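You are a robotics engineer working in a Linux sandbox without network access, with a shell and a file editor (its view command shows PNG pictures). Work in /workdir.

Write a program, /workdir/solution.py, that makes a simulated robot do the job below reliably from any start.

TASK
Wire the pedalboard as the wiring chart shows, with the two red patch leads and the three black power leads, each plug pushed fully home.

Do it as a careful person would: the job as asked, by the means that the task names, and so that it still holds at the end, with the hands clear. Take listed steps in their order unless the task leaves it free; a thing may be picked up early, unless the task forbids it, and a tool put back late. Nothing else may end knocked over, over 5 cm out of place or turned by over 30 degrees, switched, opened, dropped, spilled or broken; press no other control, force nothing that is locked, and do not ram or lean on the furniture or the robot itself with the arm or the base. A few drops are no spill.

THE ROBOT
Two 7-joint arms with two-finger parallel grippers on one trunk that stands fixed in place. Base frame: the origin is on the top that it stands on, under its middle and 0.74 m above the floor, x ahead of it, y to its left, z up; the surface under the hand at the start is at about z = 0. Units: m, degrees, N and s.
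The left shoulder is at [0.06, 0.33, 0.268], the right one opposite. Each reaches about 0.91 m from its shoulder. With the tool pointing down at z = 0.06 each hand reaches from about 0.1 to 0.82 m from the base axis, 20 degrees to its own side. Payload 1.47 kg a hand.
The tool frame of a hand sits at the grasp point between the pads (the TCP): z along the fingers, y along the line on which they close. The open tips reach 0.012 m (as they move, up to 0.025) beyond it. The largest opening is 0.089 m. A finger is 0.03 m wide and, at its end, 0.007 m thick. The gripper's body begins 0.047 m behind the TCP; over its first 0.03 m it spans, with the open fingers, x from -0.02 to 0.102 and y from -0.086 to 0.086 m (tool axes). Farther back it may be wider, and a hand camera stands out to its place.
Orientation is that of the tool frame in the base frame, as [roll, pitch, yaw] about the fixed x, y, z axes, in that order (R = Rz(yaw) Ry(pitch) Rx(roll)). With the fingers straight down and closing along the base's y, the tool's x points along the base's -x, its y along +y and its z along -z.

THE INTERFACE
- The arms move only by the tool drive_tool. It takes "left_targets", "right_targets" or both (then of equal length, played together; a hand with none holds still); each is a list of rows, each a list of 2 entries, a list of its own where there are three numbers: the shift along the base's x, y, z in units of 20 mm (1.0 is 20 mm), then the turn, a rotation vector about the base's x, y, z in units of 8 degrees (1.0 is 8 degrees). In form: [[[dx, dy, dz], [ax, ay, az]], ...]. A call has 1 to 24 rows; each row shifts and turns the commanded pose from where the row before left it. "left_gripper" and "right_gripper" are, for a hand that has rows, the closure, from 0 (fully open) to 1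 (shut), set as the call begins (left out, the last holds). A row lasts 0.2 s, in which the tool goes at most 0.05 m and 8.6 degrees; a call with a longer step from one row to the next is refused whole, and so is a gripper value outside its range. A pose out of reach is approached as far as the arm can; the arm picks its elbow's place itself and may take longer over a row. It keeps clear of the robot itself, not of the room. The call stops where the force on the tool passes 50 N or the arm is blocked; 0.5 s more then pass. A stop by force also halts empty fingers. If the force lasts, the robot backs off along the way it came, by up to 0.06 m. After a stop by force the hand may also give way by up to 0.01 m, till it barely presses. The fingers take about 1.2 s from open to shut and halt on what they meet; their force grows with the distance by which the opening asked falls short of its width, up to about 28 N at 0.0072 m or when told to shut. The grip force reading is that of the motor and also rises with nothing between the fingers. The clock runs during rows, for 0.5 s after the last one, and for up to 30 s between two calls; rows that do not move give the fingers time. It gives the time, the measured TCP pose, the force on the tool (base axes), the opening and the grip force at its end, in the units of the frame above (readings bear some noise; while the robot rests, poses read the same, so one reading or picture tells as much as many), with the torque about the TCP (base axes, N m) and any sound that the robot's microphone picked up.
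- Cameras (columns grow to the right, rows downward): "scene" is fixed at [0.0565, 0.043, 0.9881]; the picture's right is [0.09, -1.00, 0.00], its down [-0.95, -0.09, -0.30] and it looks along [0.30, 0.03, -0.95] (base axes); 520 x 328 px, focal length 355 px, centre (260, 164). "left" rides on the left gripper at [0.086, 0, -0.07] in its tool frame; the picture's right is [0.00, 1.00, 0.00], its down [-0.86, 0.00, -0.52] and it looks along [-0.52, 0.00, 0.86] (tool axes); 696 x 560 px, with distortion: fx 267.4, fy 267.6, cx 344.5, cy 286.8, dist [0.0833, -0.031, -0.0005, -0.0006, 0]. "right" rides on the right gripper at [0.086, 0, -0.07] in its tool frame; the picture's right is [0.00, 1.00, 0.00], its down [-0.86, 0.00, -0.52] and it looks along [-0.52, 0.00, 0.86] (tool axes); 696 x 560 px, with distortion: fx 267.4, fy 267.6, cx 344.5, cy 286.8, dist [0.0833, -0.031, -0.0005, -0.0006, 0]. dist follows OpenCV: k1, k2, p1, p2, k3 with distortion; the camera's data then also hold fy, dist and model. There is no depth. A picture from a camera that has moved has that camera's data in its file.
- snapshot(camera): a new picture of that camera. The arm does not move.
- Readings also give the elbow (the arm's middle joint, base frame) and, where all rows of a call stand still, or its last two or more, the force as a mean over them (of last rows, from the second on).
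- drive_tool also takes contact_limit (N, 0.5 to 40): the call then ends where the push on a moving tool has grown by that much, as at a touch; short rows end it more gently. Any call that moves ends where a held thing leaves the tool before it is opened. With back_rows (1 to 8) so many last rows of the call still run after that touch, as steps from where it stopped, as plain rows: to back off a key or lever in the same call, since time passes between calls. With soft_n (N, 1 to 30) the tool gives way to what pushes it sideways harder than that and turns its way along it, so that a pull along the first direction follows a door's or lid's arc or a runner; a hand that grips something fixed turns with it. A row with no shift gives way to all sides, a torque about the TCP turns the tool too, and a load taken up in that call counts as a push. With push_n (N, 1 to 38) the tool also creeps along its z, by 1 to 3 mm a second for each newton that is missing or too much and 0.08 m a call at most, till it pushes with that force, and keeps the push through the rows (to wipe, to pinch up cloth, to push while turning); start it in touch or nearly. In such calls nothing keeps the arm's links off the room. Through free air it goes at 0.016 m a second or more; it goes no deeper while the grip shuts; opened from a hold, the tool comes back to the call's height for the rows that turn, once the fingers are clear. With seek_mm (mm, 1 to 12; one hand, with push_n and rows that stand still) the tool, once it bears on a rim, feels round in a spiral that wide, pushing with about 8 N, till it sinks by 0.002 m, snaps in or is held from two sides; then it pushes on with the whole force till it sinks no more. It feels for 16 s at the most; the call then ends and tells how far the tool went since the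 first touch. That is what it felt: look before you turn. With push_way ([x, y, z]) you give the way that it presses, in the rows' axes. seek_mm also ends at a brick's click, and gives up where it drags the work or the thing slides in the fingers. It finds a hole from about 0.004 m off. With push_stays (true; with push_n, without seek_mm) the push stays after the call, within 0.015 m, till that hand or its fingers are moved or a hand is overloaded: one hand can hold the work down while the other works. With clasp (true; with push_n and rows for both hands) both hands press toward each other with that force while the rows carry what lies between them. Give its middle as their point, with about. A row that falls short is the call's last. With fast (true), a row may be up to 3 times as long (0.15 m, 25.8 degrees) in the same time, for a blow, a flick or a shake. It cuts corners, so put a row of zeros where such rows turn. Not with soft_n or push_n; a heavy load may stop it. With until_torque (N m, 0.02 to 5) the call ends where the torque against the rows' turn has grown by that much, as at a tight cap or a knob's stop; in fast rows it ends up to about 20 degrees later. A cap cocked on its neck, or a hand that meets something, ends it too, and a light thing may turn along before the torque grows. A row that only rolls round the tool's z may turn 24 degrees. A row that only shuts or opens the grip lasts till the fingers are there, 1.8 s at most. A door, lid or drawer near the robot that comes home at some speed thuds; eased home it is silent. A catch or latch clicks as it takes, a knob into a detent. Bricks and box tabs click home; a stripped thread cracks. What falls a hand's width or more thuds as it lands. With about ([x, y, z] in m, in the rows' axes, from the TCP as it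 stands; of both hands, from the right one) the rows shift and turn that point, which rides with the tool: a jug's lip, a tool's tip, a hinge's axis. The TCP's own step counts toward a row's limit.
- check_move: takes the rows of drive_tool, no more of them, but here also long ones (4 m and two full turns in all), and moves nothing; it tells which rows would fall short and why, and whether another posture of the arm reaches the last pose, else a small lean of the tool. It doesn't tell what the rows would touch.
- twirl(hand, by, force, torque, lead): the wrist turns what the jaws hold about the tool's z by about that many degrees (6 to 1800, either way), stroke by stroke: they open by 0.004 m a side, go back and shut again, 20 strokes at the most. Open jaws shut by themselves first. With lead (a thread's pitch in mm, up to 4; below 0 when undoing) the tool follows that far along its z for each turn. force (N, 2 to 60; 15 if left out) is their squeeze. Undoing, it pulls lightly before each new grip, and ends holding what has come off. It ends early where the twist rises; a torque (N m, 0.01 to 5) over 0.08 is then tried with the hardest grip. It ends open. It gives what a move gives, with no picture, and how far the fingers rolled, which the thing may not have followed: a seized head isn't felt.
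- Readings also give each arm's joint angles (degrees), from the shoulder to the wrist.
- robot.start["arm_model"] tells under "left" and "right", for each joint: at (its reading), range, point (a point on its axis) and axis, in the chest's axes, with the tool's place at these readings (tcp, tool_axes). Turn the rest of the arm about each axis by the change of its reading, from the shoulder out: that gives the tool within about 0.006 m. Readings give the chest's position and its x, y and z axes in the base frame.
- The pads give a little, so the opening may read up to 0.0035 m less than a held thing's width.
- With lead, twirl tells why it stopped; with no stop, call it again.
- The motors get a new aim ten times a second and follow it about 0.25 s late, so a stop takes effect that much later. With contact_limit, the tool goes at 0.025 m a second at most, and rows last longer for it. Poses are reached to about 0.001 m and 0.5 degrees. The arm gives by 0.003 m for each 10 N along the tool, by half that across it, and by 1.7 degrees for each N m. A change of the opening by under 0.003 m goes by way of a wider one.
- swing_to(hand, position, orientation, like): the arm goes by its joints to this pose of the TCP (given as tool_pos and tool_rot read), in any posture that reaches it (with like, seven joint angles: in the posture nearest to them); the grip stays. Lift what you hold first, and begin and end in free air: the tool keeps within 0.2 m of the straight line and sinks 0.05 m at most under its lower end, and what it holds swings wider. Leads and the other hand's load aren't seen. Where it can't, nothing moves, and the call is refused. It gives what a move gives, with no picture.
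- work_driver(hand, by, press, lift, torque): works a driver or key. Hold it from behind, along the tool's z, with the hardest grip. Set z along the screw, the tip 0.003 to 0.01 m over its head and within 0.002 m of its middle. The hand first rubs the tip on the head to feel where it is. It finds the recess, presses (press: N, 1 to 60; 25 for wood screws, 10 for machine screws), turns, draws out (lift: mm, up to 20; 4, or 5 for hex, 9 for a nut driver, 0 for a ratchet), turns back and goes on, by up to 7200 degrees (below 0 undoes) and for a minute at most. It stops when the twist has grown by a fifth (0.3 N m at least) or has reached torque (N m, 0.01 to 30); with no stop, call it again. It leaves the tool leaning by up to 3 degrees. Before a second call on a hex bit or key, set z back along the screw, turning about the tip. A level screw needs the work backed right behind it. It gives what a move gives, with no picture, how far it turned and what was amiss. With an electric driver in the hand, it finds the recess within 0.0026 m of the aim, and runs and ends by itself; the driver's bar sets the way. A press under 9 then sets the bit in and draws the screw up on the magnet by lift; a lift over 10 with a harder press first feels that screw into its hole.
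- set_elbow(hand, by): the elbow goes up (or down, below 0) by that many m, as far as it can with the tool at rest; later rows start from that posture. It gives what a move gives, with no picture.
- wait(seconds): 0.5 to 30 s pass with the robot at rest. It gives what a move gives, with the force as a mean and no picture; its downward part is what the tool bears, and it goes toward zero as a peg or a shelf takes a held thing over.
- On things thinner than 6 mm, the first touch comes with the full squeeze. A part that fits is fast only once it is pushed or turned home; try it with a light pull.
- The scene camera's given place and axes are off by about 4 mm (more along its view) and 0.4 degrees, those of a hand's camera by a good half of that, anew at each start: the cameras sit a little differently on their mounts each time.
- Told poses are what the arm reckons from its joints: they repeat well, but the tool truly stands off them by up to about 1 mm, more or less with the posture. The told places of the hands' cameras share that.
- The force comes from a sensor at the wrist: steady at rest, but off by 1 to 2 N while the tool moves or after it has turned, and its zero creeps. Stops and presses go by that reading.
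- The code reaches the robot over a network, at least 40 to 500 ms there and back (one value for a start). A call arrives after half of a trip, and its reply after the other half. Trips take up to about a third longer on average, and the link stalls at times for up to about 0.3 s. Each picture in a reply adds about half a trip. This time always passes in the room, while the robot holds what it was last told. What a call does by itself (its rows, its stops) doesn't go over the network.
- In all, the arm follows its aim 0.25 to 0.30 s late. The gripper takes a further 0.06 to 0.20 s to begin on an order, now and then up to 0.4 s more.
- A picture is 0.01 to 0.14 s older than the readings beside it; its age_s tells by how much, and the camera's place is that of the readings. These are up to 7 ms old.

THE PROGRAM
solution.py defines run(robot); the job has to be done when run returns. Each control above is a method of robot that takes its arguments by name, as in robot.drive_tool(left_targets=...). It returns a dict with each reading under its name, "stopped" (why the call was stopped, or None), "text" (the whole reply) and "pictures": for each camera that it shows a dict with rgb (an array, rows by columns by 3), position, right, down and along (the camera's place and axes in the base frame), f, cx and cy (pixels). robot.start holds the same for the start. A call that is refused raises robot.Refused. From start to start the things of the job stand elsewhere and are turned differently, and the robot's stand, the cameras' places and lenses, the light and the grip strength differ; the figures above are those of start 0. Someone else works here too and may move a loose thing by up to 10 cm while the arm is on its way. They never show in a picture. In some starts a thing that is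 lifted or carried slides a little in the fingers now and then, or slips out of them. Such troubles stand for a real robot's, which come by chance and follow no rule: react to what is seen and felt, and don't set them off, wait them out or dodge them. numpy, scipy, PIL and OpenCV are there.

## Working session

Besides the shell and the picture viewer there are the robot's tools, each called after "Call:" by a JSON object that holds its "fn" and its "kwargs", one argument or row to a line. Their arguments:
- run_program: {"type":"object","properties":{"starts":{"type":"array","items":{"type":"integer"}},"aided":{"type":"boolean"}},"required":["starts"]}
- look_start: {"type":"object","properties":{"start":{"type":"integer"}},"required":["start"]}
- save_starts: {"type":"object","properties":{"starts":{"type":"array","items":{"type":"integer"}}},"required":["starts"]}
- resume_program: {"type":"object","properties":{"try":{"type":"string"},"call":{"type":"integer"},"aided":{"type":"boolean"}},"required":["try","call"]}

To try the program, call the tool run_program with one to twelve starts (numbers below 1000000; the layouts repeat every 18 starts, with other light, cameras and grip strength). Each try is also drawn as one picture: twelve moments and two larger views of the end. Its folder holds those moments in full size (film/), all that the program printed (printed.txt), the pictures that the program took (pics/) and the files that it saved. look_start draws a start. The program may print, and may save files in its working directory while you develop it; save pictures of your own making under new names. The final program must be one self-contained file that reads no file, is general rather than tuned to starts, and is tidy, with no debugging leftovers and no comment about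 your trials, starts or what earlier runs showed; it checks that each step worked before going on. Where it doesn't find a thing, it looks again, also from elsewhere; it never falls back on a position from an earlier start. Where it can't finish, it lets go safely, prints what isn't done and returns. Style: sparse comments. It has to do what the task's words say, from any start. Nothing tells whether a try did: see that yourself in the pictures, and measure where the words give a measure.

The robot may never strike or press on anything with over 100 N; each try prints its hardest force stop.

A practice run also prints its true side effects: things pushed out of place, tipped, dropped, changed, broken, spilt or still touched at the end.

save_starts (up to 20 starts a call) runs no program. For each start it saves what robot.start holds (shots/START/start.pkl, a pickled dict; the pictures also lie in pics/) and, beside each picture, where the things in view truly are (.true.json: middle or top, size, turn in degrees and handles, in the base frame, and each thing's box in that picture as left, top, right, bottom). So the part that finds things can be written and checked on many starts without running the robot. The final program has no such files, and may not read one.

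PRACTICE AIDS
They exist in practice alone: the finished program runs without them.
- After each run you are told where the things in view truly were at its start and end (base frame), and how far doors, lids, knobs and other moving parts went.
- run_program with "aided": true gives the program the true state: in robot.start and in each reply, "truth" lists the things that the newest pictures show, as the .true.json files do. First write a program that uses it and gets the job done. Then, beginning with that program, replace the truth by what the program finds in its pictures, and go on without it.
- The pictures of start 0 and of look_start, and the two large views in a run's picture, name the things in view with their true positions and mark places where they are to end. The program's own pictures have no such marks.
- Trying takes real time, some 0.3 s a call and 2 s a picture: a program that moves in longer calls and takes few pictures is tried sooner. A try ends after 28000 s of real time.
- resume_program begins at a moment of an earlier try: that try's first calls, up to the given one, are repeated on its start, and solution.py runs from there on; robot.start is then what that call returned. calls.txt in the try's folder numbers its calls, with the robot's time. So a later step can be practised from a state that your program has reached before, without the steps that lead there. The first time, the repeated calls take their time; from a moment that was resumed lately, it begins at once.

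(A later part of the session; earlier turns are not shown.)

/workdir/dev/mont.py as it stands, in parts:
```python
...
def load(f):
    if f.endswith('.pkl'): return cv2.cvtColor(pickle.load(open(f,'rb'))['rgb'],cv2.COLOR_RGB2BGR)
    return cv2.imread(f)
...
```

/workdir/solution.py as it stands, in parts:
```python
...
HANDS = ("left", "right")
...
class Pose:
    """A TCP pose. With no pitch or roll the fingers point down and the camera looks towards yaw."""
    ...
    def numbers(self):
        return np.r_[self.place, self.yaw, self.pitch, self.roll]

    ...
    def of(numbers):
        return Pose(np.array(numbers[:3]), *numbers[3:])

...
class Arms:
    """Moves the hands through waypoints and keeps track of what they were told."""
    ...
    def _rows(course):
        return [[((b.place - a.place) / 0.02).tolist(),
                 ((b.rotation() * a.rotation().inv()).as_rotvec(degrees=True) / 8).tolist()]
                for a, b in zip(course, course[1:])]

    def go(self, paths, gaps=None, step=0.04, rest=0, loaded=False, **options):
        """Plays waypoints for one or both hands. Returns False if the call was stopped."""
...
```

View /workdir/v/a.png

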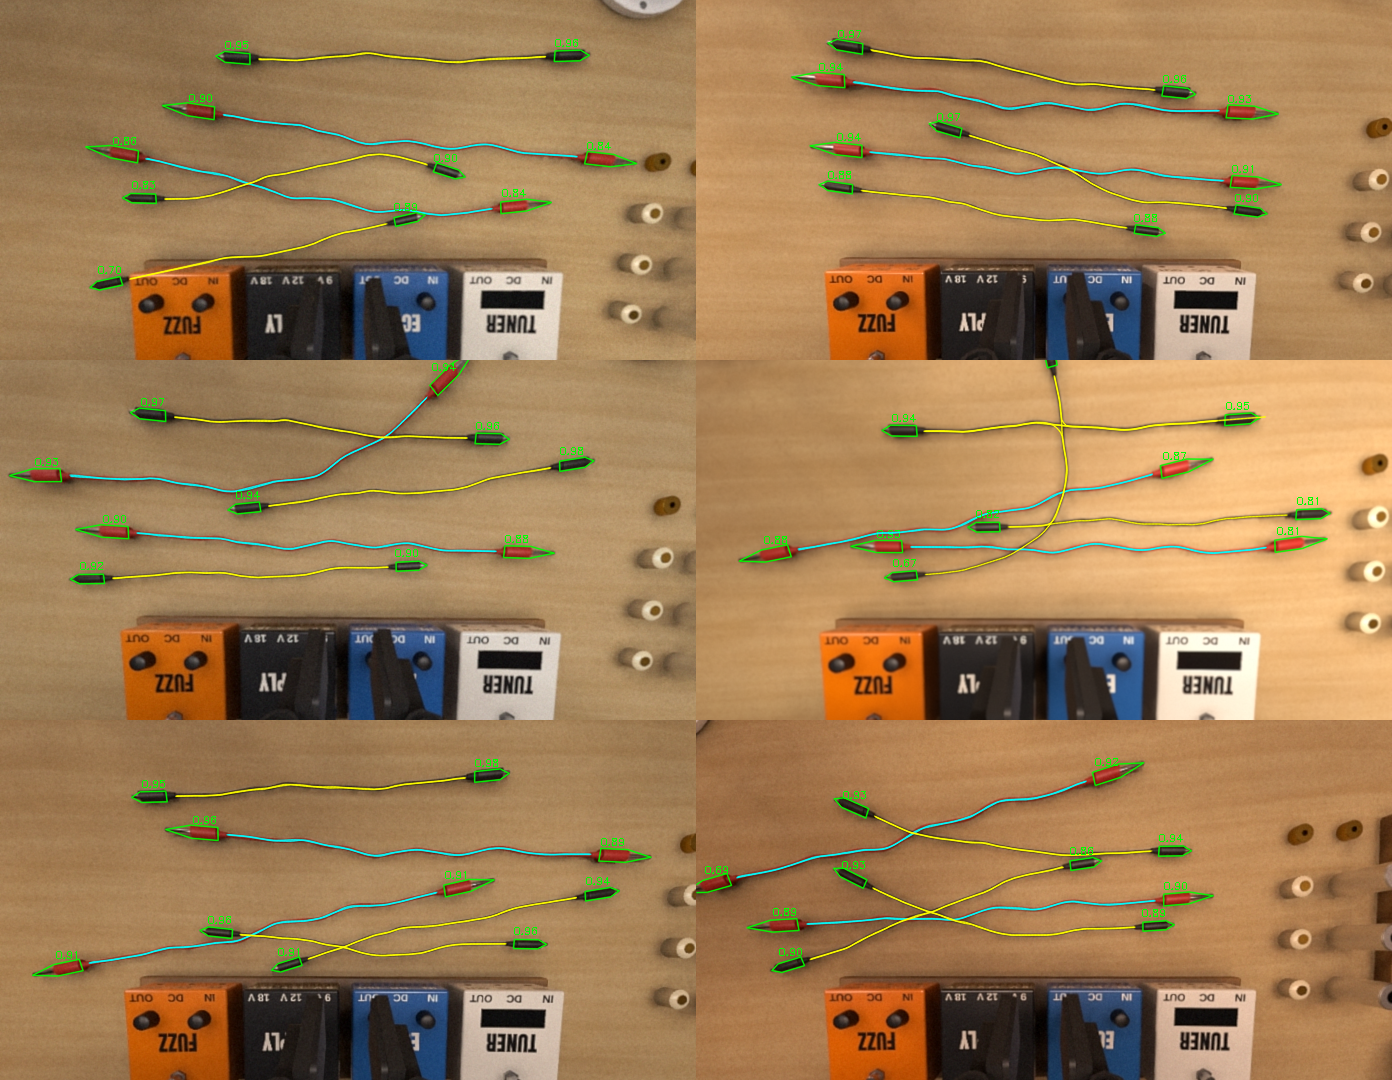

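View /workdir/v/b.png

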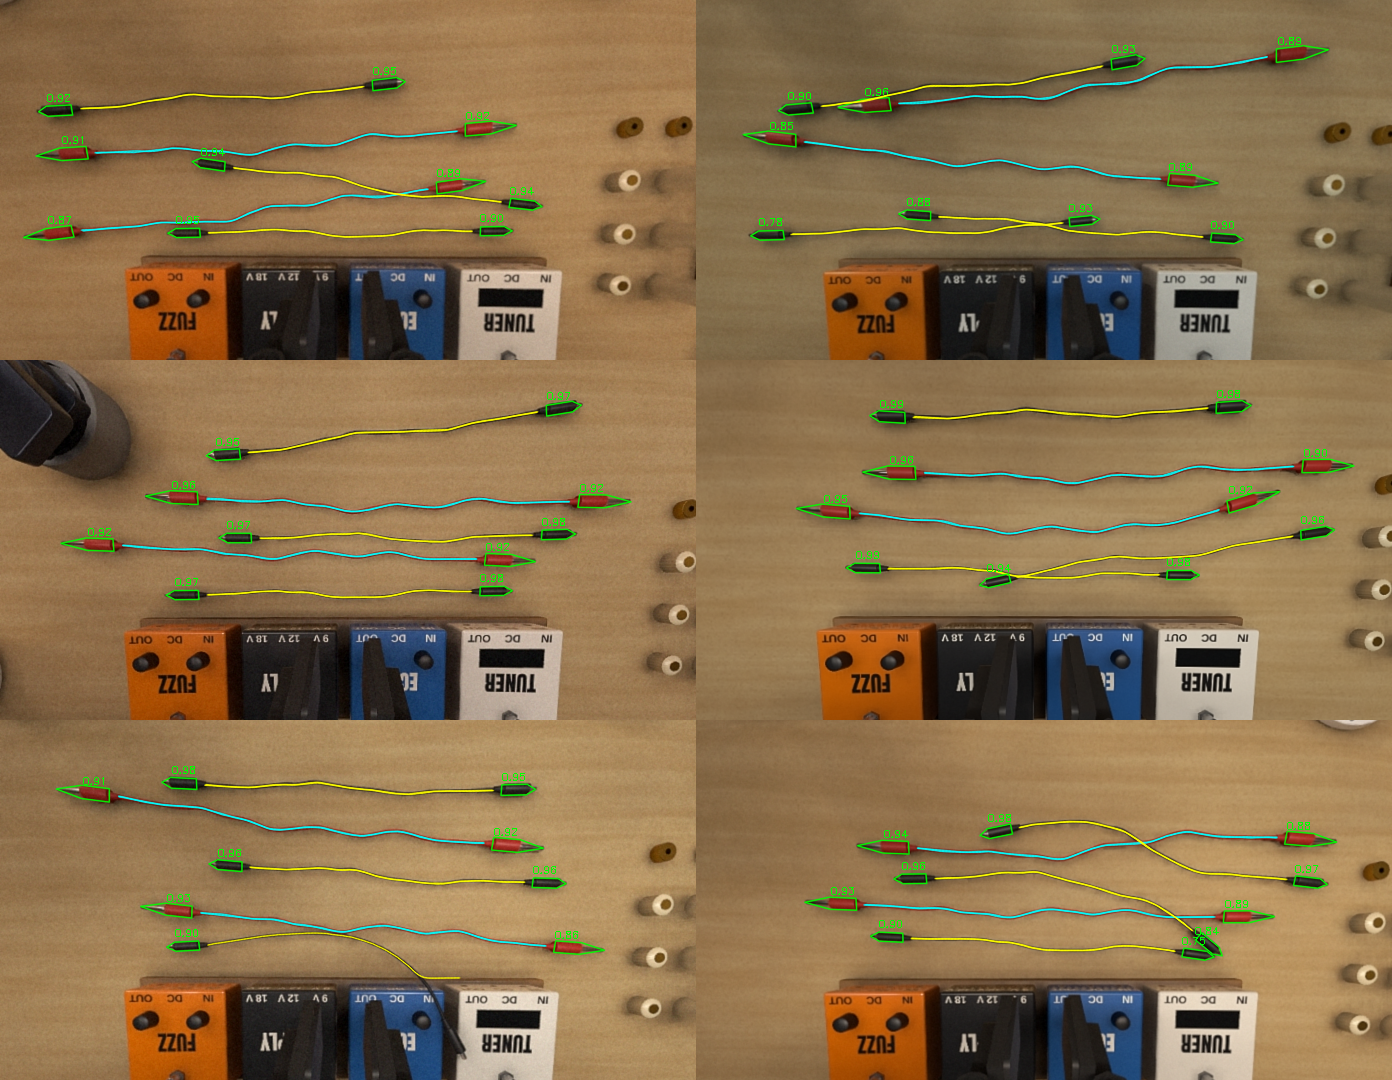

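```bash
cd /workdir && grep -n -i -E "check|short|reach" runs/00[234]*/printed.txt | cut -c1-420 | head -12; echo; cut -c1-170 runs/004_start0/printed.txt | head -120
```

```text
move left [0.3  0.35 0.33] -> [0.3008, 0.3497, 0.3309] [-180.0, 0.0, 180.0]  F [0.3, -0.2, 0.3] gap 0.0888 t 2.6 []
move right [ 0.365  -0.1495  0.12  ] -> [0.3655, -0.1496, 0.12] [-179.8, 0.2, 89.8]  F [-0.3, 1.0, -0.1] gap 0.0285 t 5.6 []
move right [ 0.365  -0.1495  0.04  ] -> [0.3654, -0.1503, 0.0397] [-179.9, 0.1, 89.9]  F [-0.5, 0.9, 0.0] gap 0.0285 t 6.6 []
move right [ 0.365  -0.1495  0.0268] -> [0.3654, -0.1499, 0.0329] [179.8, 0.0, 90.0] stopped in row 2 (right hand): the force F [0.2, -0.4, 0.0] gap 0.0285 t 7.9 []
move right [ 0.365  -0.1495  0.0268] -> [0.3667, -0.1498, 0.0301] [179.5, -0.2, 89.7]  F [-0.3, -2.6, 8.0] gap 0.0105 t 9.4 []
move right [ 0.365  -0.1495  0.08  ] -> [0.3646, -0.1501, 0.0797] [-179.6, 0.1, 89.9]  F [0.0, -0.7, -0.5] gap 0.0105 t 10.5 []
move right [ 0.3667 -0.1447  0.0758] -> [0.3669, -0.1448, 0.0756] [-179.6, 0.1, 173.5]  F [0.9, -0.6, -0.3] gap 0.0105 t 13.3 []
move right [ 0.3756 -0.1457  0.0558] -> [0.3764, -0.1465, 0.0553] [-179.6, 0.1, 173.3]  F [0.6, -0.9, -0.3] gap 0.0105 t 14.2 []
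power 0 0 depth [ 2.3 -0.7 -0.4] F [-2.5  0.9  0. ] True []
power 2 0 depth [ 2.4  1.8 -0.1] F [-2.3 -0.6  0.6] True []
power 4 0 depth [ 2.5  3.7 -0.2] F [-1.6  0.7 -0.2] True []
power 6 0 depth [ 2.3  5.7 -0.3] F [-1.7 -0.2  0.4] True []
power -2 0 depth [ 2.5 -1.9  0.5] F [-1.1  0.4  0.6] True []
power -4 0 depth [ 2.3 -4.1 -0.4] F [-1.8 -0.9  1. ] True []
power -6 0 depth [ 2.2 -6.5 -0.2] F [-1.8  0.8  0.9] True []
power 0 2 depth [2.7 0.1 2.5] F [0.5 0.  0.5] True []
power 0 4 depth [4.1 0.1 3.6] F [-2.8  1.4 -3.1] False []
power 0 -2 depth [ 2.3 -0.9 -2.5] F [-0.7  0.5  0.2] True []
power 0 -4 depth [ 2.7  0.1 -4.4] F [-0.6  0.9 -0.5] True []
power 0.0 depth [-0.2  0.9  0.9] F [ 0.   0.5 -0.3] []
power 3.0 depth [2.8 0.6 0.9] F [-2.1  1.4  0.1] []
power 4.0 depth [2.8 0.6 0.8] F [-3.5  0.4  0.8] []
power 5.0 depth [3.4 0.5 1.6] F [-4.8  0.1  2.3] []
power 6.0 depth [3.6 0.5 1.6] F [-7.  -0.4  3.3] []
power 7.0 depth [3.8 0.3 1.7] F [-9.5  1.1  3.9] []
power 8.0 depth [3.9 0.3 1.8] F [-9.5  1.   4. ] []
power 9.0 depth [4.1 0.3 2. ] F [-12.    0.8   4.9] []
power 10.0 depth [4.3 0.4 2.1] F [-15.2  -0.1   8.3] []
power 11.0 depth [4.4 0.5 2.2] F [-17.4  -0.8   9.6] []
power 12.0 depth [4.6 0.5 2.3] F [-19.5  -1.2  10.8] []
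power 13.0 depth [4.8 0.6 2. ] F [-21.4  -1.5  11.8] []
power 14.0 depth [9.4 0.1 1.8] F [-12.8  -0.6   7.3] []
power 15.0 depth [9.8 0.2 1.9] F [-12.5  -0.5   7.3] []
power 16.0 depth [10.9  0.3  2.1] F [-12.5  -0.7   8. ] []
power 17.0 depth [12.   0.2  2.3] F [-12.9  -0.7   8.1] ['heard: snap']
power 18.0 depth [12.2  0.2  2.3] F [-14.5  -0.5   8.9] []
[{'name': 'power plug', 'centre': [0.396, -0.148, 0.032], 'size': [0.011, 0.011, 0.048], 'yaw': 123.0, 'tilt': 97, 'foot_top_z': [0.022, 0.041]}, {'name': 'pedalboard', '
power 16.0 depth [12.1  0.3  2.3] F [-10.2  -1.6   7. ] []
power 15.0 depth [12.   0.3  2.2] F [-8.2 -1.3  6.1] []
power 14.0 depth [12.   0.2  2.2] F [-6.3 -1.1  4.9] []
power 13.0 depth [12.   0.2  2.2] F [-4.4 -0.8  4.1] []
power 12.0 depth [11.9  0.2  2.2] F [-2.7 -0.5  2.9] []
power 11.0 depth [11.8  0.3  2.2] F [ 0.4 -2.   2.1] []
power 10.0 depth [11.8  0.3  2.2] F [ 0.5 -2.1  2.1] []
power 9.0 depth [11.7  0.3  2.2] F [ 2.6 -1.7  1. ] []
power 8.0 depth [11.6  0.3  2.3] F [ 5.2 -1.1  0. ] []
power 7.0 depth [11.6  0.3  2.5] F [ 7.1 -0.6 -0.7] []
power 6.0 depth [10.7  0.3  3.6] F [ 7.3 -0.8  0.9] []
power 5.0 depth [8.  1.9 5.9] F [ 2.2 -1.5  7.3] []
power 4.0 depth [7.2 2.  6.2] F [-0.   0.4  1.5] []
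power 3.0 depth [6.6 1.9 5.3] F [2.5 0.3 8.3] []
power 2.0 depth [6.3 1.8 5. ] F [2.9 0.  9.6] []
power 1.0 depth [4.  1.4 4.5] F [2.4 1.  7.5] []
power -0.0 depth [3.9 1.4 4.3] F [2.6 0.6 8.2] []
power -1.0 depth [2.6 1.8 4. ] F [2.4 0.1 7.6] []
power -2.0 depth [1.4 1.5 3.7] F [2.2 0.2 7.5] []
power -3.0 depth [0.1 1.3 3.2] F [1.9 1.  5.6] []
power -4.0 depth [-0.6  1.2  3.2] F [1.8 0.9 5.9] []
power -5.0 depth [-1.8  1.1  3.1] F [2.  0.9 5.6] []
move right [ 0.3617 -0.1441  0.0758] -> [0.3609, -0.145, 0.0748] [-179.9, -0.1, 173.5]  F [0.1, 0.3, -0.9] gap 0.0 t 93.8 []
move right [ 0.365  -0.1495  0.07  ] -> [0.3649, -0.1492, 0.07] [-179.8, -0.3, 89.8]  F [-0.7, 1.3, -0.9] gap 0.0 t 96.7 []
move right [ 0.365  -0.1495  0.028 ] -> [0.3658, -0.1494, 0.03] [-179.9, -0.3, 89.9]  F [0.9, 1.3, 3.7] gap 0.0 t 97.7 []
move right [ 0.3658 -0.1494  0.03  ] -> [0.362, -0.1495, 0.0298] [179.9, -0.3, 90.0]  F [-9.5, 0.7, 5.6] gap 0.0243 t 99.1 []
move right [ 0.3658 -0.1494  0.13  ] -> [0.366, -0.1503, 0.1294] [179.9, -0.4, 89.9]  F [-0.3, 1.4, -0.3] gap 0.0249 t 100.3 ['heard: pop']
move right [ 0.338 -0.221  0.12 ] -> [0.3374, -0.2214, 0.1194] [179.9, -0.5, 89.8]  F [-0.4, 1.5, -0.3] gap 0.0279 t 101.5 []
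move right [ 0.338 -0.221  0.04 ] -> [0.3388, -0.2215, 0.0402] [-179.9, -0.3, 89.8]  F [-0.6, 1.0, 0.5] gap 0.0279 t 102.5 []
move right [ 0.338  -0.221   0.0268] -> [0.3382, -0.2217, 0.0269] [180.0, -0.4, 89.8]  F [-0.2, 0.1, 0.2] gap 0.0279 t 103.7 []
move right [ 0.338  -0.221   0.0268] -> [0.3378, -0.2219, 0.0265] [-180.0, -0.3, 89.8]  F [-0.1, -0.3, -0.2] gap 0.0141 t 105.4 []
move right [ 0.338 -0.221  0.08 ] -> [0.3384, -0.2216, 0.0797] [-180.0, -0.3, 89.8]  F [-0.1, 0.0, -0.8] gap 0.0141 t 106.4 []
move right [ 0.3434 -0.1752  0.0743] -> [0.3436, -0.1748, 0.0738] [-179.9, -0.1, 173.7]  F [0.4, -0.9, 0.0] gap 0.0141 t 109.2 []
move right [ 0.3524 -0.1762  0.0543] -> [0.3527, -0.1759, 0.0544] [-180.0, 0.0, 173.6]  F [0.6, -1.0, -0.7] gap 0.0141 t 110.1 []
patch 0 0 depth [14.6 -0.3 -0.5] F [-3.5  2.6 -1.7] False []
patch 2 0 depth [16.4  0.3 -0.7] F [-2.  -1.4 -2. ] False []
patch 4 0 depth [ 7.8  1.8 -0.7] F [-1.  -1.6  0.2] True []
patch 6 0 depth [ 6.   6.5 -0.3] F [0.3 0.8 0. ] True []
patch -2 0 depth [ 7.5 -1.1  0.1] F [-1.9  1.2 -1.4] True []
patch -4 0 depth [ 6.  -5.3  0.1] F [-0.9  0.6  0. ] True []
patch -6 0 depth [ 6.2 -6.1  0.3] F [-1.2  0.  -0.1] True []
patch 0 2 depth [ 6.9 -0.7  1.1] F [-1.5  1.  -2.6] True []
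patch 0 4 depth [5.8 0.8 4.8] F [-0.9  0.  -0.7] True []
patch 0 -2 depth [ 8.8 -0.4 -1.5] F [0.3 0.  1. ] True []
patch 0 -4 depth [ 6.8 -0.4 -3.8] F [-1.2 -0.2  0. ] True []
patch 0.0 depth [-0.5  0.1 -0.4] F [-0.2  0.1 -0.4] []
patch 4.0 depth [ 3.9  0.4 -0.4] F [-0.   0.1 -0.7] []
patch 8.0 depth [ 8.   0.3 -0.6] F [-0.2 -0.3 -0.3] []
patch 12.0 depth [12.3  0.1 -0.8] F [-0.5 -0.3 -1.1] []
patch 16.0 depth [14.8  0.2 -0.8] F [-1.1 -0.5 -2.5] []
patch 20.0 depth [18.4  0.1 -0.7] F [-4.6 -1.  -1.4] []
patch 23.0 depth [21.7  0.3 -1.1] F [-2.6 -1.2 -2.1] []
patch 24.0 depth [22.5  0.1 -0.9] F [-2.7 -1.2 -1.4] []
patch 25.0 depth [23.2  0.  -0.9] F [-3.3 -0.9 -1.5] []
patch 26.0 depth [24.  -0.1 -0.9] F [-5.3 -1.1 -0.7] []
patch 27.0 depth [24.2 -0.1 -0.9] F [-6.4 -1.  -0.3] []
patch 28.0 depth [24.9  0.3 -0.8] F [-8.  -1.6  0.7] []
patch 29.0 depth [25.2  0.4 -0.7] F [-8.9 -1.7  0.9] []
patch 30.0 depth [25.9 -0.1 -0.7] F [-10.7  -0.3   1.4] []
patch 31.0 depth [26.2 -0.1 -0.7] F [-11.4  -0.4   1.6] []
patch 32.0 depth [28.1  0.1 -0.9] F [-8.8 -0.4  0.2] []
patch 33.0 depth [29.5  0.  -0.9] F [-9.  -1.8  1. ] []
patch 34.0 depth [30.7  0.2 -0.9] F [-8.5 -1.5  1.2] []
patch 35.0 depth [30.9  0.1 -0.9] F [-8.8 -1.3  1. ] []
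patch 36.0 depth [31.9 -0.  -1. ] F [-8.7 -1.7  1.2] []
patch 37.0 depth [33.1  0.  -1. ] F [-9.1 -0.   0.8] []
[{'name': 'patch plug', 'centre': [0.401, -0.182, 0.034], 'size': [0.014, 0.014, 0.068], 'yaw': -62.0, 'tilt': 90, 'foot_top_z': [0.027, 0.041]}, {'name': 'pedalboard', '
move right [ 0.3912 -0.1805  0.0533] -> [0.3913, -0.1793, 0.0535] [180.0, -0.2, 173.8]  F [0.0, 0.0, 0.2] gap 0.0243 t 184.1 []
move right [ 0.3912 -0.1805  0.1533] -> [0.3906, -0.1798, 0.1527] [179.9, -0.1, 173.7]  F [-0.6, 0.0, -0.7] gap 0.0243 t 185.3 []
```

```bash
cd /workdir && cat > dev/wrap.py <<'E'


# ---- development logging ----
import pickle as _pk, time as _tm, sys as _sys, traceback as _tb
_lf=open('log.txt','w',buffering=1)
def note(*a): print(*a,file=_lf)
def _r3(x): return [round(float(v),1) for v in x]
class _Log:
    def __init__(s,robot):
        s._r=robot; s.start=robot.start; s.Refused=robot.Refused; s.n=0; s.last=robot.start; s.truth=robot.start.get('truth')
    def snapshot(s,camera):
        r=s._r.snapshot(camera=camera); s.n+=1
        p=dict(r['pictures'][camera]); p['png']=cv2.imencode('.png',p.pop('rgb'))[1]
        p['state']={k:v for k,v in s.last.items() if k not in('pictures','text','arm_model','truth')}
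        p['truth']=s.truth=r.get('truth'); p['hand']=camera
        f=_sys._getframe(1); p['shift']=getattr(f.f_locals.get('self'),'camera_shift',{}).get(camera)
        f=f.f_back; p['where']=f.f_code.co_name
        job=f.f_locals.get('self'); b=getattr(job,'board',None)
        p['board']=None if b is None else (b.origin,b.yaw); p['seated']={j:k.name for j,k in getattr(job,'seated',{}).items()}
        _pk.dump(p,open('p%03d_%s.pkl'%(s.n,p['where'].strip('_')),'wb'))
        note('   [%d] snapshot %s %s'%(s.n,camera,p['where']))
        return r
    def check_move(s,**k):
        r=s._r.check_move(**k); s.n+=1; note('   [%d] check'%s.n,list(k),repr(r.get('text'))[:400]); return r
    def __getattr__(s,name):
        def call(**k):
            r=getattr(s._r,name)(**k); s.n+=1; s.last=r
            hs=[h for h in('left','right') if h+'_targets' in k or k.get('hand')==h]
            ex=[l for l in r['text'].split('\n') if not l.startswith(('left_','right_','chest','time','left joints','right joints'))]
            f=_sys._getframe(1)
            while f.f_code.co_name in('go','move','grip'): f=f.f_back
            note('   [%d] %.0fs %s'%(s.n,r['time_s'],f.f_code.co_name),*['%s %s %s F%s g%.1f'%(h[0],_r3(np.array(r[h+'_tool_pos'])*1000),r[h+'_tool_rot'],r[h+'_wrist_force'],r[h+'_finger_gap']*1000) for h in hs],' | '.join(ex)[:300])
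            return r
        return call
_run=run
def run(robot):
    t=_tm.time(); c=_tm.process_time()
    try: _run(_Log(robot))
    except Exception:
        note(_tb.format_exc()); raise
    finally: note('real',round(_tm.time()-t),'cpu',round(_tm.process_time()-c))
E
cat > dev/exp.py <<'E'
def run(robot):
    A=Arms(robot); D=np.radians
    park={'left':Pose(np.array([.25,.38,.30]),0.),'right':Pose(np.array([.25,-.38,.30]),0.)}
    A.go({h:[park[h]] for h in HANDS},{'left':0.02,'right':0.02})
    def chk(h,*poses):
        course=[A.aim[h]]
        for g in poses:
            s=course[-1]; n=max(1,int(np.ceil(abs(g.yaw-s.yaw)/1.0)))
            course+=[Pose.of(s.numbers()+(g.numbers()-s.numbers())*(k+1)/n) for k in range(n)]
        r=robot.check_move(**{h+'_targets':A._rows(course)})
        return r
    r=chk('right',Pose(np.array([.35,-.2,.03]),D(-90))); note(r)
    r=chk('right',Pose(np.array([.35,.2,.03]),D(120))); note(r)
    r=chk('left',Pose(np.array([.6,-.5,.03]),D(0))); note(r)
    for h,x,y in (('right',.087,-.086),('right',.117,.021),('right',.2,.0),('right',.4,.0),('right',.4,.2),('right',.3,.15),('left',.46,.36),('left',.48,.19),('left',.3,.02),('left',.2,-.08),('left',.4,-.2),('left',.4,0),('left',.117,.021)):
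        for yaw in (-135,-90,-45,0,45,90,135):
            if h=='left' and yaw==-135 or h=='right' and yaw==135: continue
            note('CASE',h,x,y,yaw); chk(h,Pose(np.array([x,y,.12]),D(yaw)),Pose(np.array([x,y,.027]),D(yaw)))
E
cat src/*.py dev/exp.py dev/wrap.py > solution.py
```

```text
(no output)
```

Call:
{"fn": "run_program", "kwargs": {
  "starts": [0],
  "aided": true
}}

```text
start 0: the program ran to its end; ended at 12 s after 82 calls; force stops 0; side effects: none; picture: runs/006_start0/film.png
truly, at the start (base frame, m): red patch lead middle [0.338, 0.01, 0.003]; patch plug middle [0.338, 0.252, 0.007], turned 7.0 degrees; patch plug middle [0.338, -0.232, 0.007], turned 174.0 degrees; red patch lead middle [0.24, 0.107, 0.003]; patch plug middle [0.21, 0.347, 0.007], turned 17.0 degrees; patch plug middle [0.268, -0.133, 0.007], turned 172.0 degrees; black power lead middle [0.367, 0.033, 0.002]; power plug middle [0.369, 0.22, 0.005], turned 179.0 degrees; power plug middle [0.365, -0.154, 0.005], turned 0.0 degrees; black power lead middle [0.297, -0.014, 0.002]; power plug middle [0.292, 0.173, 0.005], turned -179.0 degrees; power plug middle [0.303, -0.2, 0.005], turned 2.0 degrees; black power lead middle [0.196, -0.007, 0.002]; power plug middle [0.165, 0.177, 0.005], turned -171.0 degrees; power plug middle [0.23, -0.191, 0.005], turned 11.0 degrees; pedalboard middle [0.487, 0.014, 0.039], turned -96.0 degrees
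truly, at the end (base frame, m): red patch lead middle [0.338, 0.01, 0.003]; patch plug middle [0.338, 0.252, 0.007], turned 7.0 degrees; patch plug middle [0.338, -0.232, 0.007], turned 174.0 degrees; red patch lead middle [0.24, 0.107, 0.003]; patch plug middle [0.21, 0.347, 0.007], turned 17.0 degrees; patch plug middle [0.268, -0.133, 0.007], turned 172.0 degrees; black power lead middle [0.367, 0.033, 0.002]; power plug middle [0.369, 0.22, 0.005], turned 179.0 degrees; power plug middle [0.365, -0.154, 0.005], turned 0.0 degrees; black power lead middle [0.297, -0.014, 0.002]; power plug middle [0.292, 0.173, 0.005], turned -179.0 degrees; power plug middle [0.303, -0.2, 0.005], turned 2.0 degrees; black power lead middle [0.196, -0.007, 0.002]; power plug middle [0.165, 0.177, 0.005], turned -171.0 degrees; power plug middle [0.23, -0.191, 0.005], turned 11.0 degrees; valve shield middle [0.338, 0.437, 0.029], turned -90.0 degrees
```

```bash
cd /workdir && head -7 runs/006_start0/log.txt | cut -c1-700; tail -n +8 runs/006_start0/log.txt | paste - - | sed -E 's/\[[0-9]+\] check \[[^]]*\]//' | cut -c1-200 | grep -v -i "all .* reach" | head -60
```

```text
   [1] 3s run l [251.1, 379.5, 300.6] [-179.9, 0.1, 179.9] F[0.4, 0.2, -0.1] g20.4 r [249.3, -379.5, 300.2] [180.0, 0.0, -179.8] F[0.7, 0.2, -0.2] g19.5 
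   [2] check ['right_targets'] 'every row is in reach'
{'stopped': None, 'text': 'every row is in reach', 'every row is in reach': '', 'truth': [{'name': 'red patch lead', 'centre': [0.338, 0.01, 0.003], 'corners': [[0.338, -0.2, 0.007], [0.338, 0.22, 0.007], [0.338, 0.22, 0.007], [0.338, -0.2, 0.007]], 'top_z': 0.007}, {'name': 'patch plug', 'centre': [0.338, 0.252, 0.007], 'size': [0.014, 0.014, 0.068], 'yaw': 7.0, 'tilt': 90, 'foot_top_z': [0.0, 0.014]}, {'name': 'patch plug', 'centre': [0.338, -0.232, 0.007], 'size': [0.014, 0.014, 0.068], 'yaw': 174.0, 'tilt': 90, 'foot_top_z': [0.0, 0.014]}, {'name': 'red patch lead', 'centre': [0.24, 0.107, 0.003], 'corners': [[0.265, -0.101, 0.007], [0.213, 0.316, 0.007], [0.213, 0.316, 0.007], [0.265, -
   [3] check ['right_targets'] 'right hand would fall short: row 3 (row 3: joint 7 at its end (1 is at the shoulder); short by 0.112 m and 21.0 degrees; another posture of the arm reaches the last pose)'
{'stopped': None, 'text': 'right hand would fall short: row 3 (row 3: joint 7 at its end (1 is at the shoulder); short by 0.112 m and 21.0 degrees; another posture of the arm reaches the last pose)', 'right hand would fall short': 'row 3 (row 3: joint 7 at its end (1 is at the shoulder); short by 0.112 m and 21.0 degrees; another posture of the arm reaches the last pose)', 'truth': [{'name': 'red patch lead', 'centre': [0.338, 0.01, 0.003], 'corners': [[0.338, -0.2, 0.007], [0.338, 0.22, 0.007], [0.338, 0.22, 0.007], [0.338, -0.2, 0.007]], 'top_z': 0.007}, {'name': 'patch plug', 'centre': [0.338, 0.252, 0.007], 'size': [0.014, 0.014, 0.068], 'yaw': 7.0, 'tilt': 90, 'foot_top_z': [0.0, 0.014]
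   [4] check ['left_targets'] 'left hand would fall short: row 1 (row 1: the arm is stretched; short by 0.291 m and 0.0 degrees; no clear posture reaches the last pose from here)'
{'stopped': None, 'text': 'left hand would fall short: row 1 (row 1: the arm is stretched; short by 0.291 m and 0.0 degrees; no clear posture reaches the last pose from here)', 'left hand would fall short': 'row 1 (row 1: the arm is stretched; short by 0.291 m and 0.0 degrees; no clear posture reaches the last pose from here)', 'truth': [{'name': 'red patch lead', 'centre': [0.338, 0.01, 0.003], 'corners': [[0.338, -0.2, 0.007], [0.338, 0.22, 0.007], [0.338, 0.22, 0.007], [0.338, -0.2, 0.007]], 'top_z': 0.007}, {'name': 'patch plug', 'centre': [0.338, 0.252, 0.007], 'size': [0.014, 0.014, 0.068], 'yaw': 7.0, 'tilt': 90, 'foot_top_z': [0.0, 0.014]}, {'name': 'patch plug', 'centre': [0.338, -0
CASE right 0.087 -0.086 -135	    'every row is in reach'
CASE right 0.087 -0.086 -90	    'every row is in reach'
CASE right 0.087 -0.086 0	    'every row is in reach'
CASE right 0.117 0.021 -135	    'every row is in reach'
CASE right 0.117 0.021 -90	    'every row is in reach'
CASE right 0.117 0.021 -45	    'every row is in reach'
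CASE right 0.117 0.021 45	    'every row is in reach'
CASE right 0.117 0.021 90	    'every row is in reach'
CASE right 0.2 0.0 -135	    'every row is in reach'
CASE right 0.2 0.0 -90	    'every row is in reach'
CASE right 0.2 0.0 -45	    'every row is in reach'
CASE right 0.2 0.0 0	    'every row is in reach'
CASE right 0.2 0.0 45	    'every row is in reach'
CASE right 0.2 0.0 90	    'every row is in reach'
CASE right 0.4 0.0 -135	    'every row is in reach'
CASE right 0.4 0.0 -90	    'every row is in reach'
CASE right 0.4 0.0 -45	    'every row is in reach'
CASE right 0.4 0.0 0	    'every row is in reach'
CASE right 0.4 0.0 45	    'every row is in reach'
CASE right 0.4 0.2 -135	    'every row is in reach'
CASE right 0.4 0.2 -90	    'every row is in reach'
CASE right 0.4 0.2 -45	    'every row is in reach'
CASE right 0.4 0.2 0	    'every row is in reach'
CASE right 0.4 0.2 45	    'every row is in reach'
CASE right 0.3 0.15 -135	    'every row is in reach'
CASE right 0.3 0.15 -90	    'every row is in reach'
CASE right 0.3 0.15 -45	    'every row is in reach'
CASE right 0.3 0.15 0	    'every row is in reach'
CASE right 0.3 0.15 45	    'every row is in reach'
CASE left 0.46 0.36 0	    'every row is in reach'
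CASE left 0.46 0.36 45	    'every row is in reach'
CASE left 0.46 0.36 90	    'every row is in reach'
CASE left 0.46 0.36 135	    'every row is in reach'
CASE left 0.48 0.19 -45	    'every row is in reach'
CASE left 0.48 0.19 0	    'every row is in reach'
CASE left 0.48 0.19 45	    'every row is in reach'
CASE left 0.48 0.19 90	    'every row is in reach'
CASE left 0.48 0.19 135	    'every row is in reach'
CASE left 0.3 0.02 -90	    'every row is in reach'
CASE left 0.3 0.02 -45	    'every row is in reach'
CASE left 0.3 0.02 0	    'every row is in reach'
CASE left 0.3 0.02 45	    'every row is in reach'
CASE left 0.3 0.02 90	    'every row is in reach'
CASE left 0.3 0.02 135	    'every row is in reach'
CASE left 0.2 -0.08 -90	    'every row is in reach'
CASE left 0.2 -0.08 -45	    'every row is in reach'
CASE left 0.2 -0.08 0	    'every row is in reach'
CASE left 0.2 -0.08 45	    'every row is in reach'
CASE left 0.2 -0.08 90	    'every row is in reach'
CASE left 0.2 -0.08 135	    'every row is in reach'
CASE left 0.4 -0.2 -45	    'every row is in reach'
CASE left 0.4 -0.2 0	    'every row is in reach'
CASE left 0.4 -0.2 45	    'every row is in reach'
CASE left 0.4 -0.2 90	    'every row is in reach'
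CASE left 0.4 -0.2 135	    'every row is in reach'
CASE left 0.4 0 -45	    'every row is in reach'
CASE left 0.4 0 0	    'every row is in reach'
CASE left 0.4 0 45	    'every row is in reach'
CASE left 0.4 0 90	    'every row is in reach'
CASE left 0.4 0 135	    'every row is in reach'
```

```bash
cd /workdir && cut -c1-150 runs/003_start0/printed.txt | head -90; python - <<'E'
import json,glob
T=json.load(open(glob.glob('/workdir/shots/0/pics/*scene.true.json')[0])) if glob.glob('/workdir/shots/0/pics/*scene.true.json') else None
print(glob.glob('/workdir/shots/0/*'))
E
```

```text
move left [0.3  0.35 0.33] -> [0.3, 0.3494, 0.33] [-180.0, 0.0, 180.0] None F [0.3, -0.1, 0.2] gap 0.0888 t 2.6 [] 1.78
move right [ 0.3  -0.3   0.04] -> [0.2995, -0.3002, 0.0409] [-180.0, -0.1, 89.8] None F [0.1, 1.2, 0.1] gap 0.0888 t 6.0 [] 2.63
move right [ 0.3   -0.3    0.034] -> [0.2998, -0.3001, 0.0334] [-180.0, -0.1, 89.9] None F [-0.5, 1.5, 0.1] gap 0.0888 t 6.8 [] 1.37
move right [ 0.3   -0.3    0.034] -> [0.3005, -0.3001, 0.0339] [-180.0, 0.2, 90.2] None F [-0.1, 0.5, -0.3] gap 0.0888 t 7.7 [] 0.68
G 0
move right [ 0.3   -0.3    0.005] -> [0.3004, -0.3002, 0.0128] [-180.0, 0.2, 90.2] stopped in row 14 (right hand): the force on the tool changed by as
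move right [ 0.3   -0.3    0.034] -> [0.2998, -0.3001, 0.0339] [179.9, 0.2, 90.1] None F [0.1, 0.8, -0.1] gap 0.0888 t 11.8 [] 1.35
move right [ 0.3   -0.3    0.034] -> [0.2997, -0.3, 0.0335] [180.0, -0.3, 89.6] None F [0.0, 0.9, -0.3] gap 0.0621 t 13.2 [] 0.8
move right [ 0.3   -0.3    0.034] -> [0.3005, -0.2996, 0.0344] [180.0, 0.2, 90.1] None F [0.0, 0.2, 0.2] gap 0.0621 t 14.2 [] 0.61
G 0.3
move right [ 0.3   -0.3    0.005] -> [0.3005, -0.2998, 0.021] [180.0, 0.2, 90.2] stopped in row 9 (right hand): the force on the tool changed by as mu
move right [ 0.3   -0.3    0.034] -> [0.2995, -0.2997, 0.0338] [179.9, -0.4, 90.2] None F [0.6, 0.5, 0.0] gap 0.0621 t 17.4 [] 1.09
move right [ 0.3   -0.3    0.034] -> [0.3004, -0.2998, 0.0338] [179.9, 0.1, 89.9] None F [0.2, 0.3, -0.1] gap 0.0447 t 18.7 [] 0.82
move right [ 0.3   -0.3    0.034] -> [0.2993, -0.3, 0.0337] [-179.5, 0.2, 89.9] None F [0.6, 0.1, -0.1] gap 0.0447 t 19.6 [] 0.94
G 0.5
move right [ 0.3   -0.3    0.005] -> [0.3, -0.3004, 0.0241] [-179.8, 0.1, 89.9] stopped in row 7 (right hand): the force on the tool changed by as muc
move right [ 0.3   -0.3    0.034] -> [0.2991, -0.3005, 0.0334] [-179.8, 0.2, 89.9] None F [-0.5, -0.2, 0.1] gap 0.0447 t 22.6 [] 1.26
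move right [ 0.3   -0.3    0.034] -> [0.3009, -0.2993, 0.0343] [179.7, -0.4, 89.9] None F [-0.4, 0.0, -0.4] gap 0.036 t 23.9 [] 0.77
move right [ 0.3   -0.3    0.034] -> [0.2998, -0.3005, 0.0342] [-179.8, 0.2, 90.4] None F [-0.4, -0.4, 0.0] gap 0.036 t 24.8 [] 0.94
snap g60 1.47 ['stopped', 'text', 'taken', 'truth', 'pictures']
G 0.6
move right [ 0.3   -0.3    0.005] -> [0.3003, -0.3003, 0.0247] [-179.8, 0.1, 89.9] stopped in row 7 (right hand): the force on the tool changed by as 
move right [ 0.3   -0.3    0.034] -> [0.2996, -0.3005, 0.0342] [179.6, 0.1, 89.9] None F [0.2, 0.0, -0.3] gap 0.036 t 27.8 [] 1.26
move right [ 0.3   -0.3    0.034] -> [0.2995, -0.2993, 0.0339] [-179.8, -0.4, 90.4] None F [0.4, 0.2, -0.1] gap 0.0267 t 29.1 [] 0.98
move right [ 0.3   -0.3    0.034] -> [0.3006, -0.3003, 0.0338] [-179.9, 0.1, 89.9] None F [0.0, 0.1, -0.1] gap 0.0267 t 30.0 [] 0.64
G 0.7
move right [ 0.3   -0.3    0.005] -> [0.3004, -0.3002, 0.0254] [-179.9, 0.1, 89.9] stopped in row 7 (right hand): the force on the tool changed by as 
move right [ 0.3   -0.3    0.034] -> [0.2999, -0.3004, 0.0339] [179.6, 0.1, 89.9] None F [-0.3, 0.2, -0.1] gap 0.0267 t 32.8 [] 0.55
move right [ 0.3   -0.3    0.034] -> [0.3002, -0.2992, 0.0338] [-179.9, 0.1, 89.9] None F [0.0, 0.0, 0.5] gap 0.018 t 34.1 [] 1.37
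move right [ 0.3   -0.3    0.034] -> [0.2999, -0.3004, 0.0346] [-179.9, 0.1, 89.9] None F [-0.1, 0.1, -0.3] gap 0.018 t 34.9 [] 0.51
G 0.8
move right [ 0.3   -0.3    0.005] -> [0.3001, -0.3004, 0.0256] [-179.8, -0.1, 90.2] stopped in row 6 (right hand): the force on the tool changed by as
move right [ 0.3   -0.3    0.034] -> [0.2995, -0.3006, 0.0335] [179.7, -0.2, 90.2] None F [0.1, 0.0, 0.2] gap 0.018 t 37.7 [] 0.69
move right [ 0.3   -0.3    0.034] -> [0.3007, -0.299, 0.0341] [-179.7, 0.1, 89.7] None F [0.2, -0.1, 0.3] gap 0.0117 t 39.1 [] 1.27
move right [ 0.3   -0.3    0.034] -> [0.2996, -0.3001, 0.034] [179.8, 0.1, 90.2] None F [0.4, -0.4, 0.0] gap 0.0117 t 40.0 [] 1.13
snap g87 1.27 
G 0.87
move right [ 0.3   -0.3    0.005] -> [0.2999, -0.3001, 0.0254] [179.9, 0.1, 90.2] stopped in row 7 (right hand): the force on the tool changed by as m
move right [ 0.3   -0.3    0.034] -> [0.2994, -0.3003, 0.0339] [179.8, 0.1, 89.7] None F [0.0, 0.3, 0.5] gap 0.0117 t 42.9 [] 0.87
move right [ 0.3   -0.3    0.034] -> [0.3004, -0.2997, 0.034] [-179.8, -0.2, 90.1] None F [-0.5, 0.4, 0.0] gap 0.0 t 44.3 [] 0.83
move right [ 0.3   -0.3    0.034] -> [0.3005, -0.2997, 0.0341] [-179.8, -0.2, 90.1] None F [-0.5, 0.1, -0.1] gap 0.0 t 45.1 [] 1.11
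snap g100 1.11 
G 1.0
move right [ 0.3   -0.3    0.005] -> [0.2996, -0.3002, 0.0246] [-179.8, -0.2, 90.1] stopped in row 7 (right hand): the force on the tool changed by as
move right [ 0.3   -0.3    0.034] -> [0.3003, -0.3, 0.0334] [179.6, 0.3, 90.0] None F [0.2, 0.1, 0.0] gap 0.0 t 48.1 [] 0.86
move right [ 0.3  -0.3   0.06] -> [0.2997, -0.3, 0.0607] [180.0, -0.2, 90.0] None F [0.4, 0.4, 0.6] gap 0.0309 t 48.9 [] 0.57
move right [ 0.338 -0.221  0.06 ] -> [0.338, -0.2207, 0.0597] [-179.7, 0.0, 90.0] None F [0.2, 0.1, 0.5] gap 0.0309 t 50.3 [] 0.86
move right [ 0.338  -0.221   0.0265] -> [0.3383, -0.2216, 0.0267] [179.9, 0.0, 90.0] None F [0.2, 0.1, 0.2] gap 0.0309 t 52.2 [] 1.76
snap pre 1.37 
move right [ 0.338  -0.221   0.0265] -> [0.338, -0.2206, 0.0268] [179.8, 0.0, 90.0] None F [0.6, 0.0, 0.1] gap 0.0141 t 53.8 [] 1.49
time_s: 53.8
left_tool_pos: [0.3001, 0.3493, 0.33]
left_tool_rot: [-180.0, 0.0, 180.0]
left_wrist_force: [0.6, 0.3, 0.1]
left_ft_torque: [-0.05, 0.09, 0.0]
left_finger_gap: 0.0888
left_grip_force: 0.0
left_joint angles: [47.8, -58.3, -28.7, 136.4, -24.4, 97.7, -151.7]
left_elbow: [-0.0723, 0.5141, 0.4609]
right_tool_pos: [0.338, -0.2206, 0.0268]
right_tool_rot: [179.8, 0.0, 90.0]
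right_wrist_force: [0.6, 0.0, 0.1]
right_ft_torque: [0.01, 0.09, -0.01]
right_finger_gap: 0.0141
right_grip_force: 27.9
right_joint angles: [38.4, -5.4, -18.1, 163.9, -4.7, 21.1, -65.1]
right_elbow: [0.0869, -0.329, 0.564]
right joints allow a turn about the tool's z of: [240.0, -110.0]
chest position: [-0.0, -0.0, 0.268]
chest axes: [[1.0, 0.0, 0.0], [0.0, 1.0, 0.0], [0.0, 0.0, 1.0]]
snap held0 1.54 
move right [ 0.338 -0.221  0.08 ] -> [0.3383, -0.2211, 0.0801] [179.8, 0.0, 90.0] None F [0.8, 0.0, -0.1] gap 0.0141 t 55.0 [] 2.28
snap held1 1.87 
move right [ 0.3473 -0.1766  0.0745] -> [0.347, -0.1766, 0.0742] [-179.7, 0.1, 173.7] None F [0.7, -0.6, -0.1] gap 0.0141 t 58.0 [] 5.51
move right [ 0.3512 -0.1771  0.0545] -> [0.3514, -0.1776, 0.0548] [-179.7, 0.0, 173.5] None F [0.2, -0.4, 0.2] gap 0.0141 t 58.8 [] 1.75
snap held2 1.75 
snap s2 1.0 
move right [ 0.3542 -0.1774  0.0545] -> [0.3541, -0.1773, 0.0545] [179.8, 0.0, 173.5] None F [0.2, 0.0, -0.7] gap 0.0141 t 60.0 [] 1.38
0.053 [0.0, 0.03, -0.01] []
move right [ 0.3572 -0.1777  0.0545] -> [0.3569, -0.1782, 0.0542] [179.8, -0.1, 173.5] None F [0.0, 0.2, -0.3] gap 0.0141 t 60.9 [] 1.08
0.05 [-0.02, -0.01, 0.0] []
move right [ 0.3602 -0.1781  0.0545] -> [0.3601, -0.1779, 0.0542] [-179.7, 0.0, 173.5] None F [0.1, -0.7, 0.2] gap 0.0141 t 61.7 [] 1.09
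0.047 [0.11, 0.01, 0.0] []
move right [ 0.3632 -0.1784  0.0545] -> [0.3634, -0.1786, 0.0553] [179.8, -0.1, 173.5] None F [-0.5, 0.8, -0.5] gap 0.0141 t 62.5 [] 1.24
0.044 [-0.05, 0.05, -0.01] []
move right [ 0.3662 -0.1787  0.0545] -> [0.3662, -0.1783, 0.0538] [179.8, 0.1, 174.0] None F [-0.6, 2.0, -1.2] gap 0.0141 t 63.6 [] 1.69
0.041 [0.14, 0.06, 0.09] []
move right [ 0.3691 -0.1791  0.0545] -> [0.3681, -0.1783, 0.0537] [-179.6, -0.1, 173.8] None F [-1.6, 3.5, -1.6] gap 0.0141 t 64.4 [] 1.72
0.038 [0.07, 0.04, 0.12] []
move right [ 0.3721 -0.1794  0.0545] -> [0.3709, -0.1786, 0.0542] [179.7, -0.2, 173.7] None F [-2.8, 5.5, -3.9] gap 0.0141 t 65.3 [] 2.38
['/workdir/shots/0/start.pkl', '/workdir/shots/0/pics']
```

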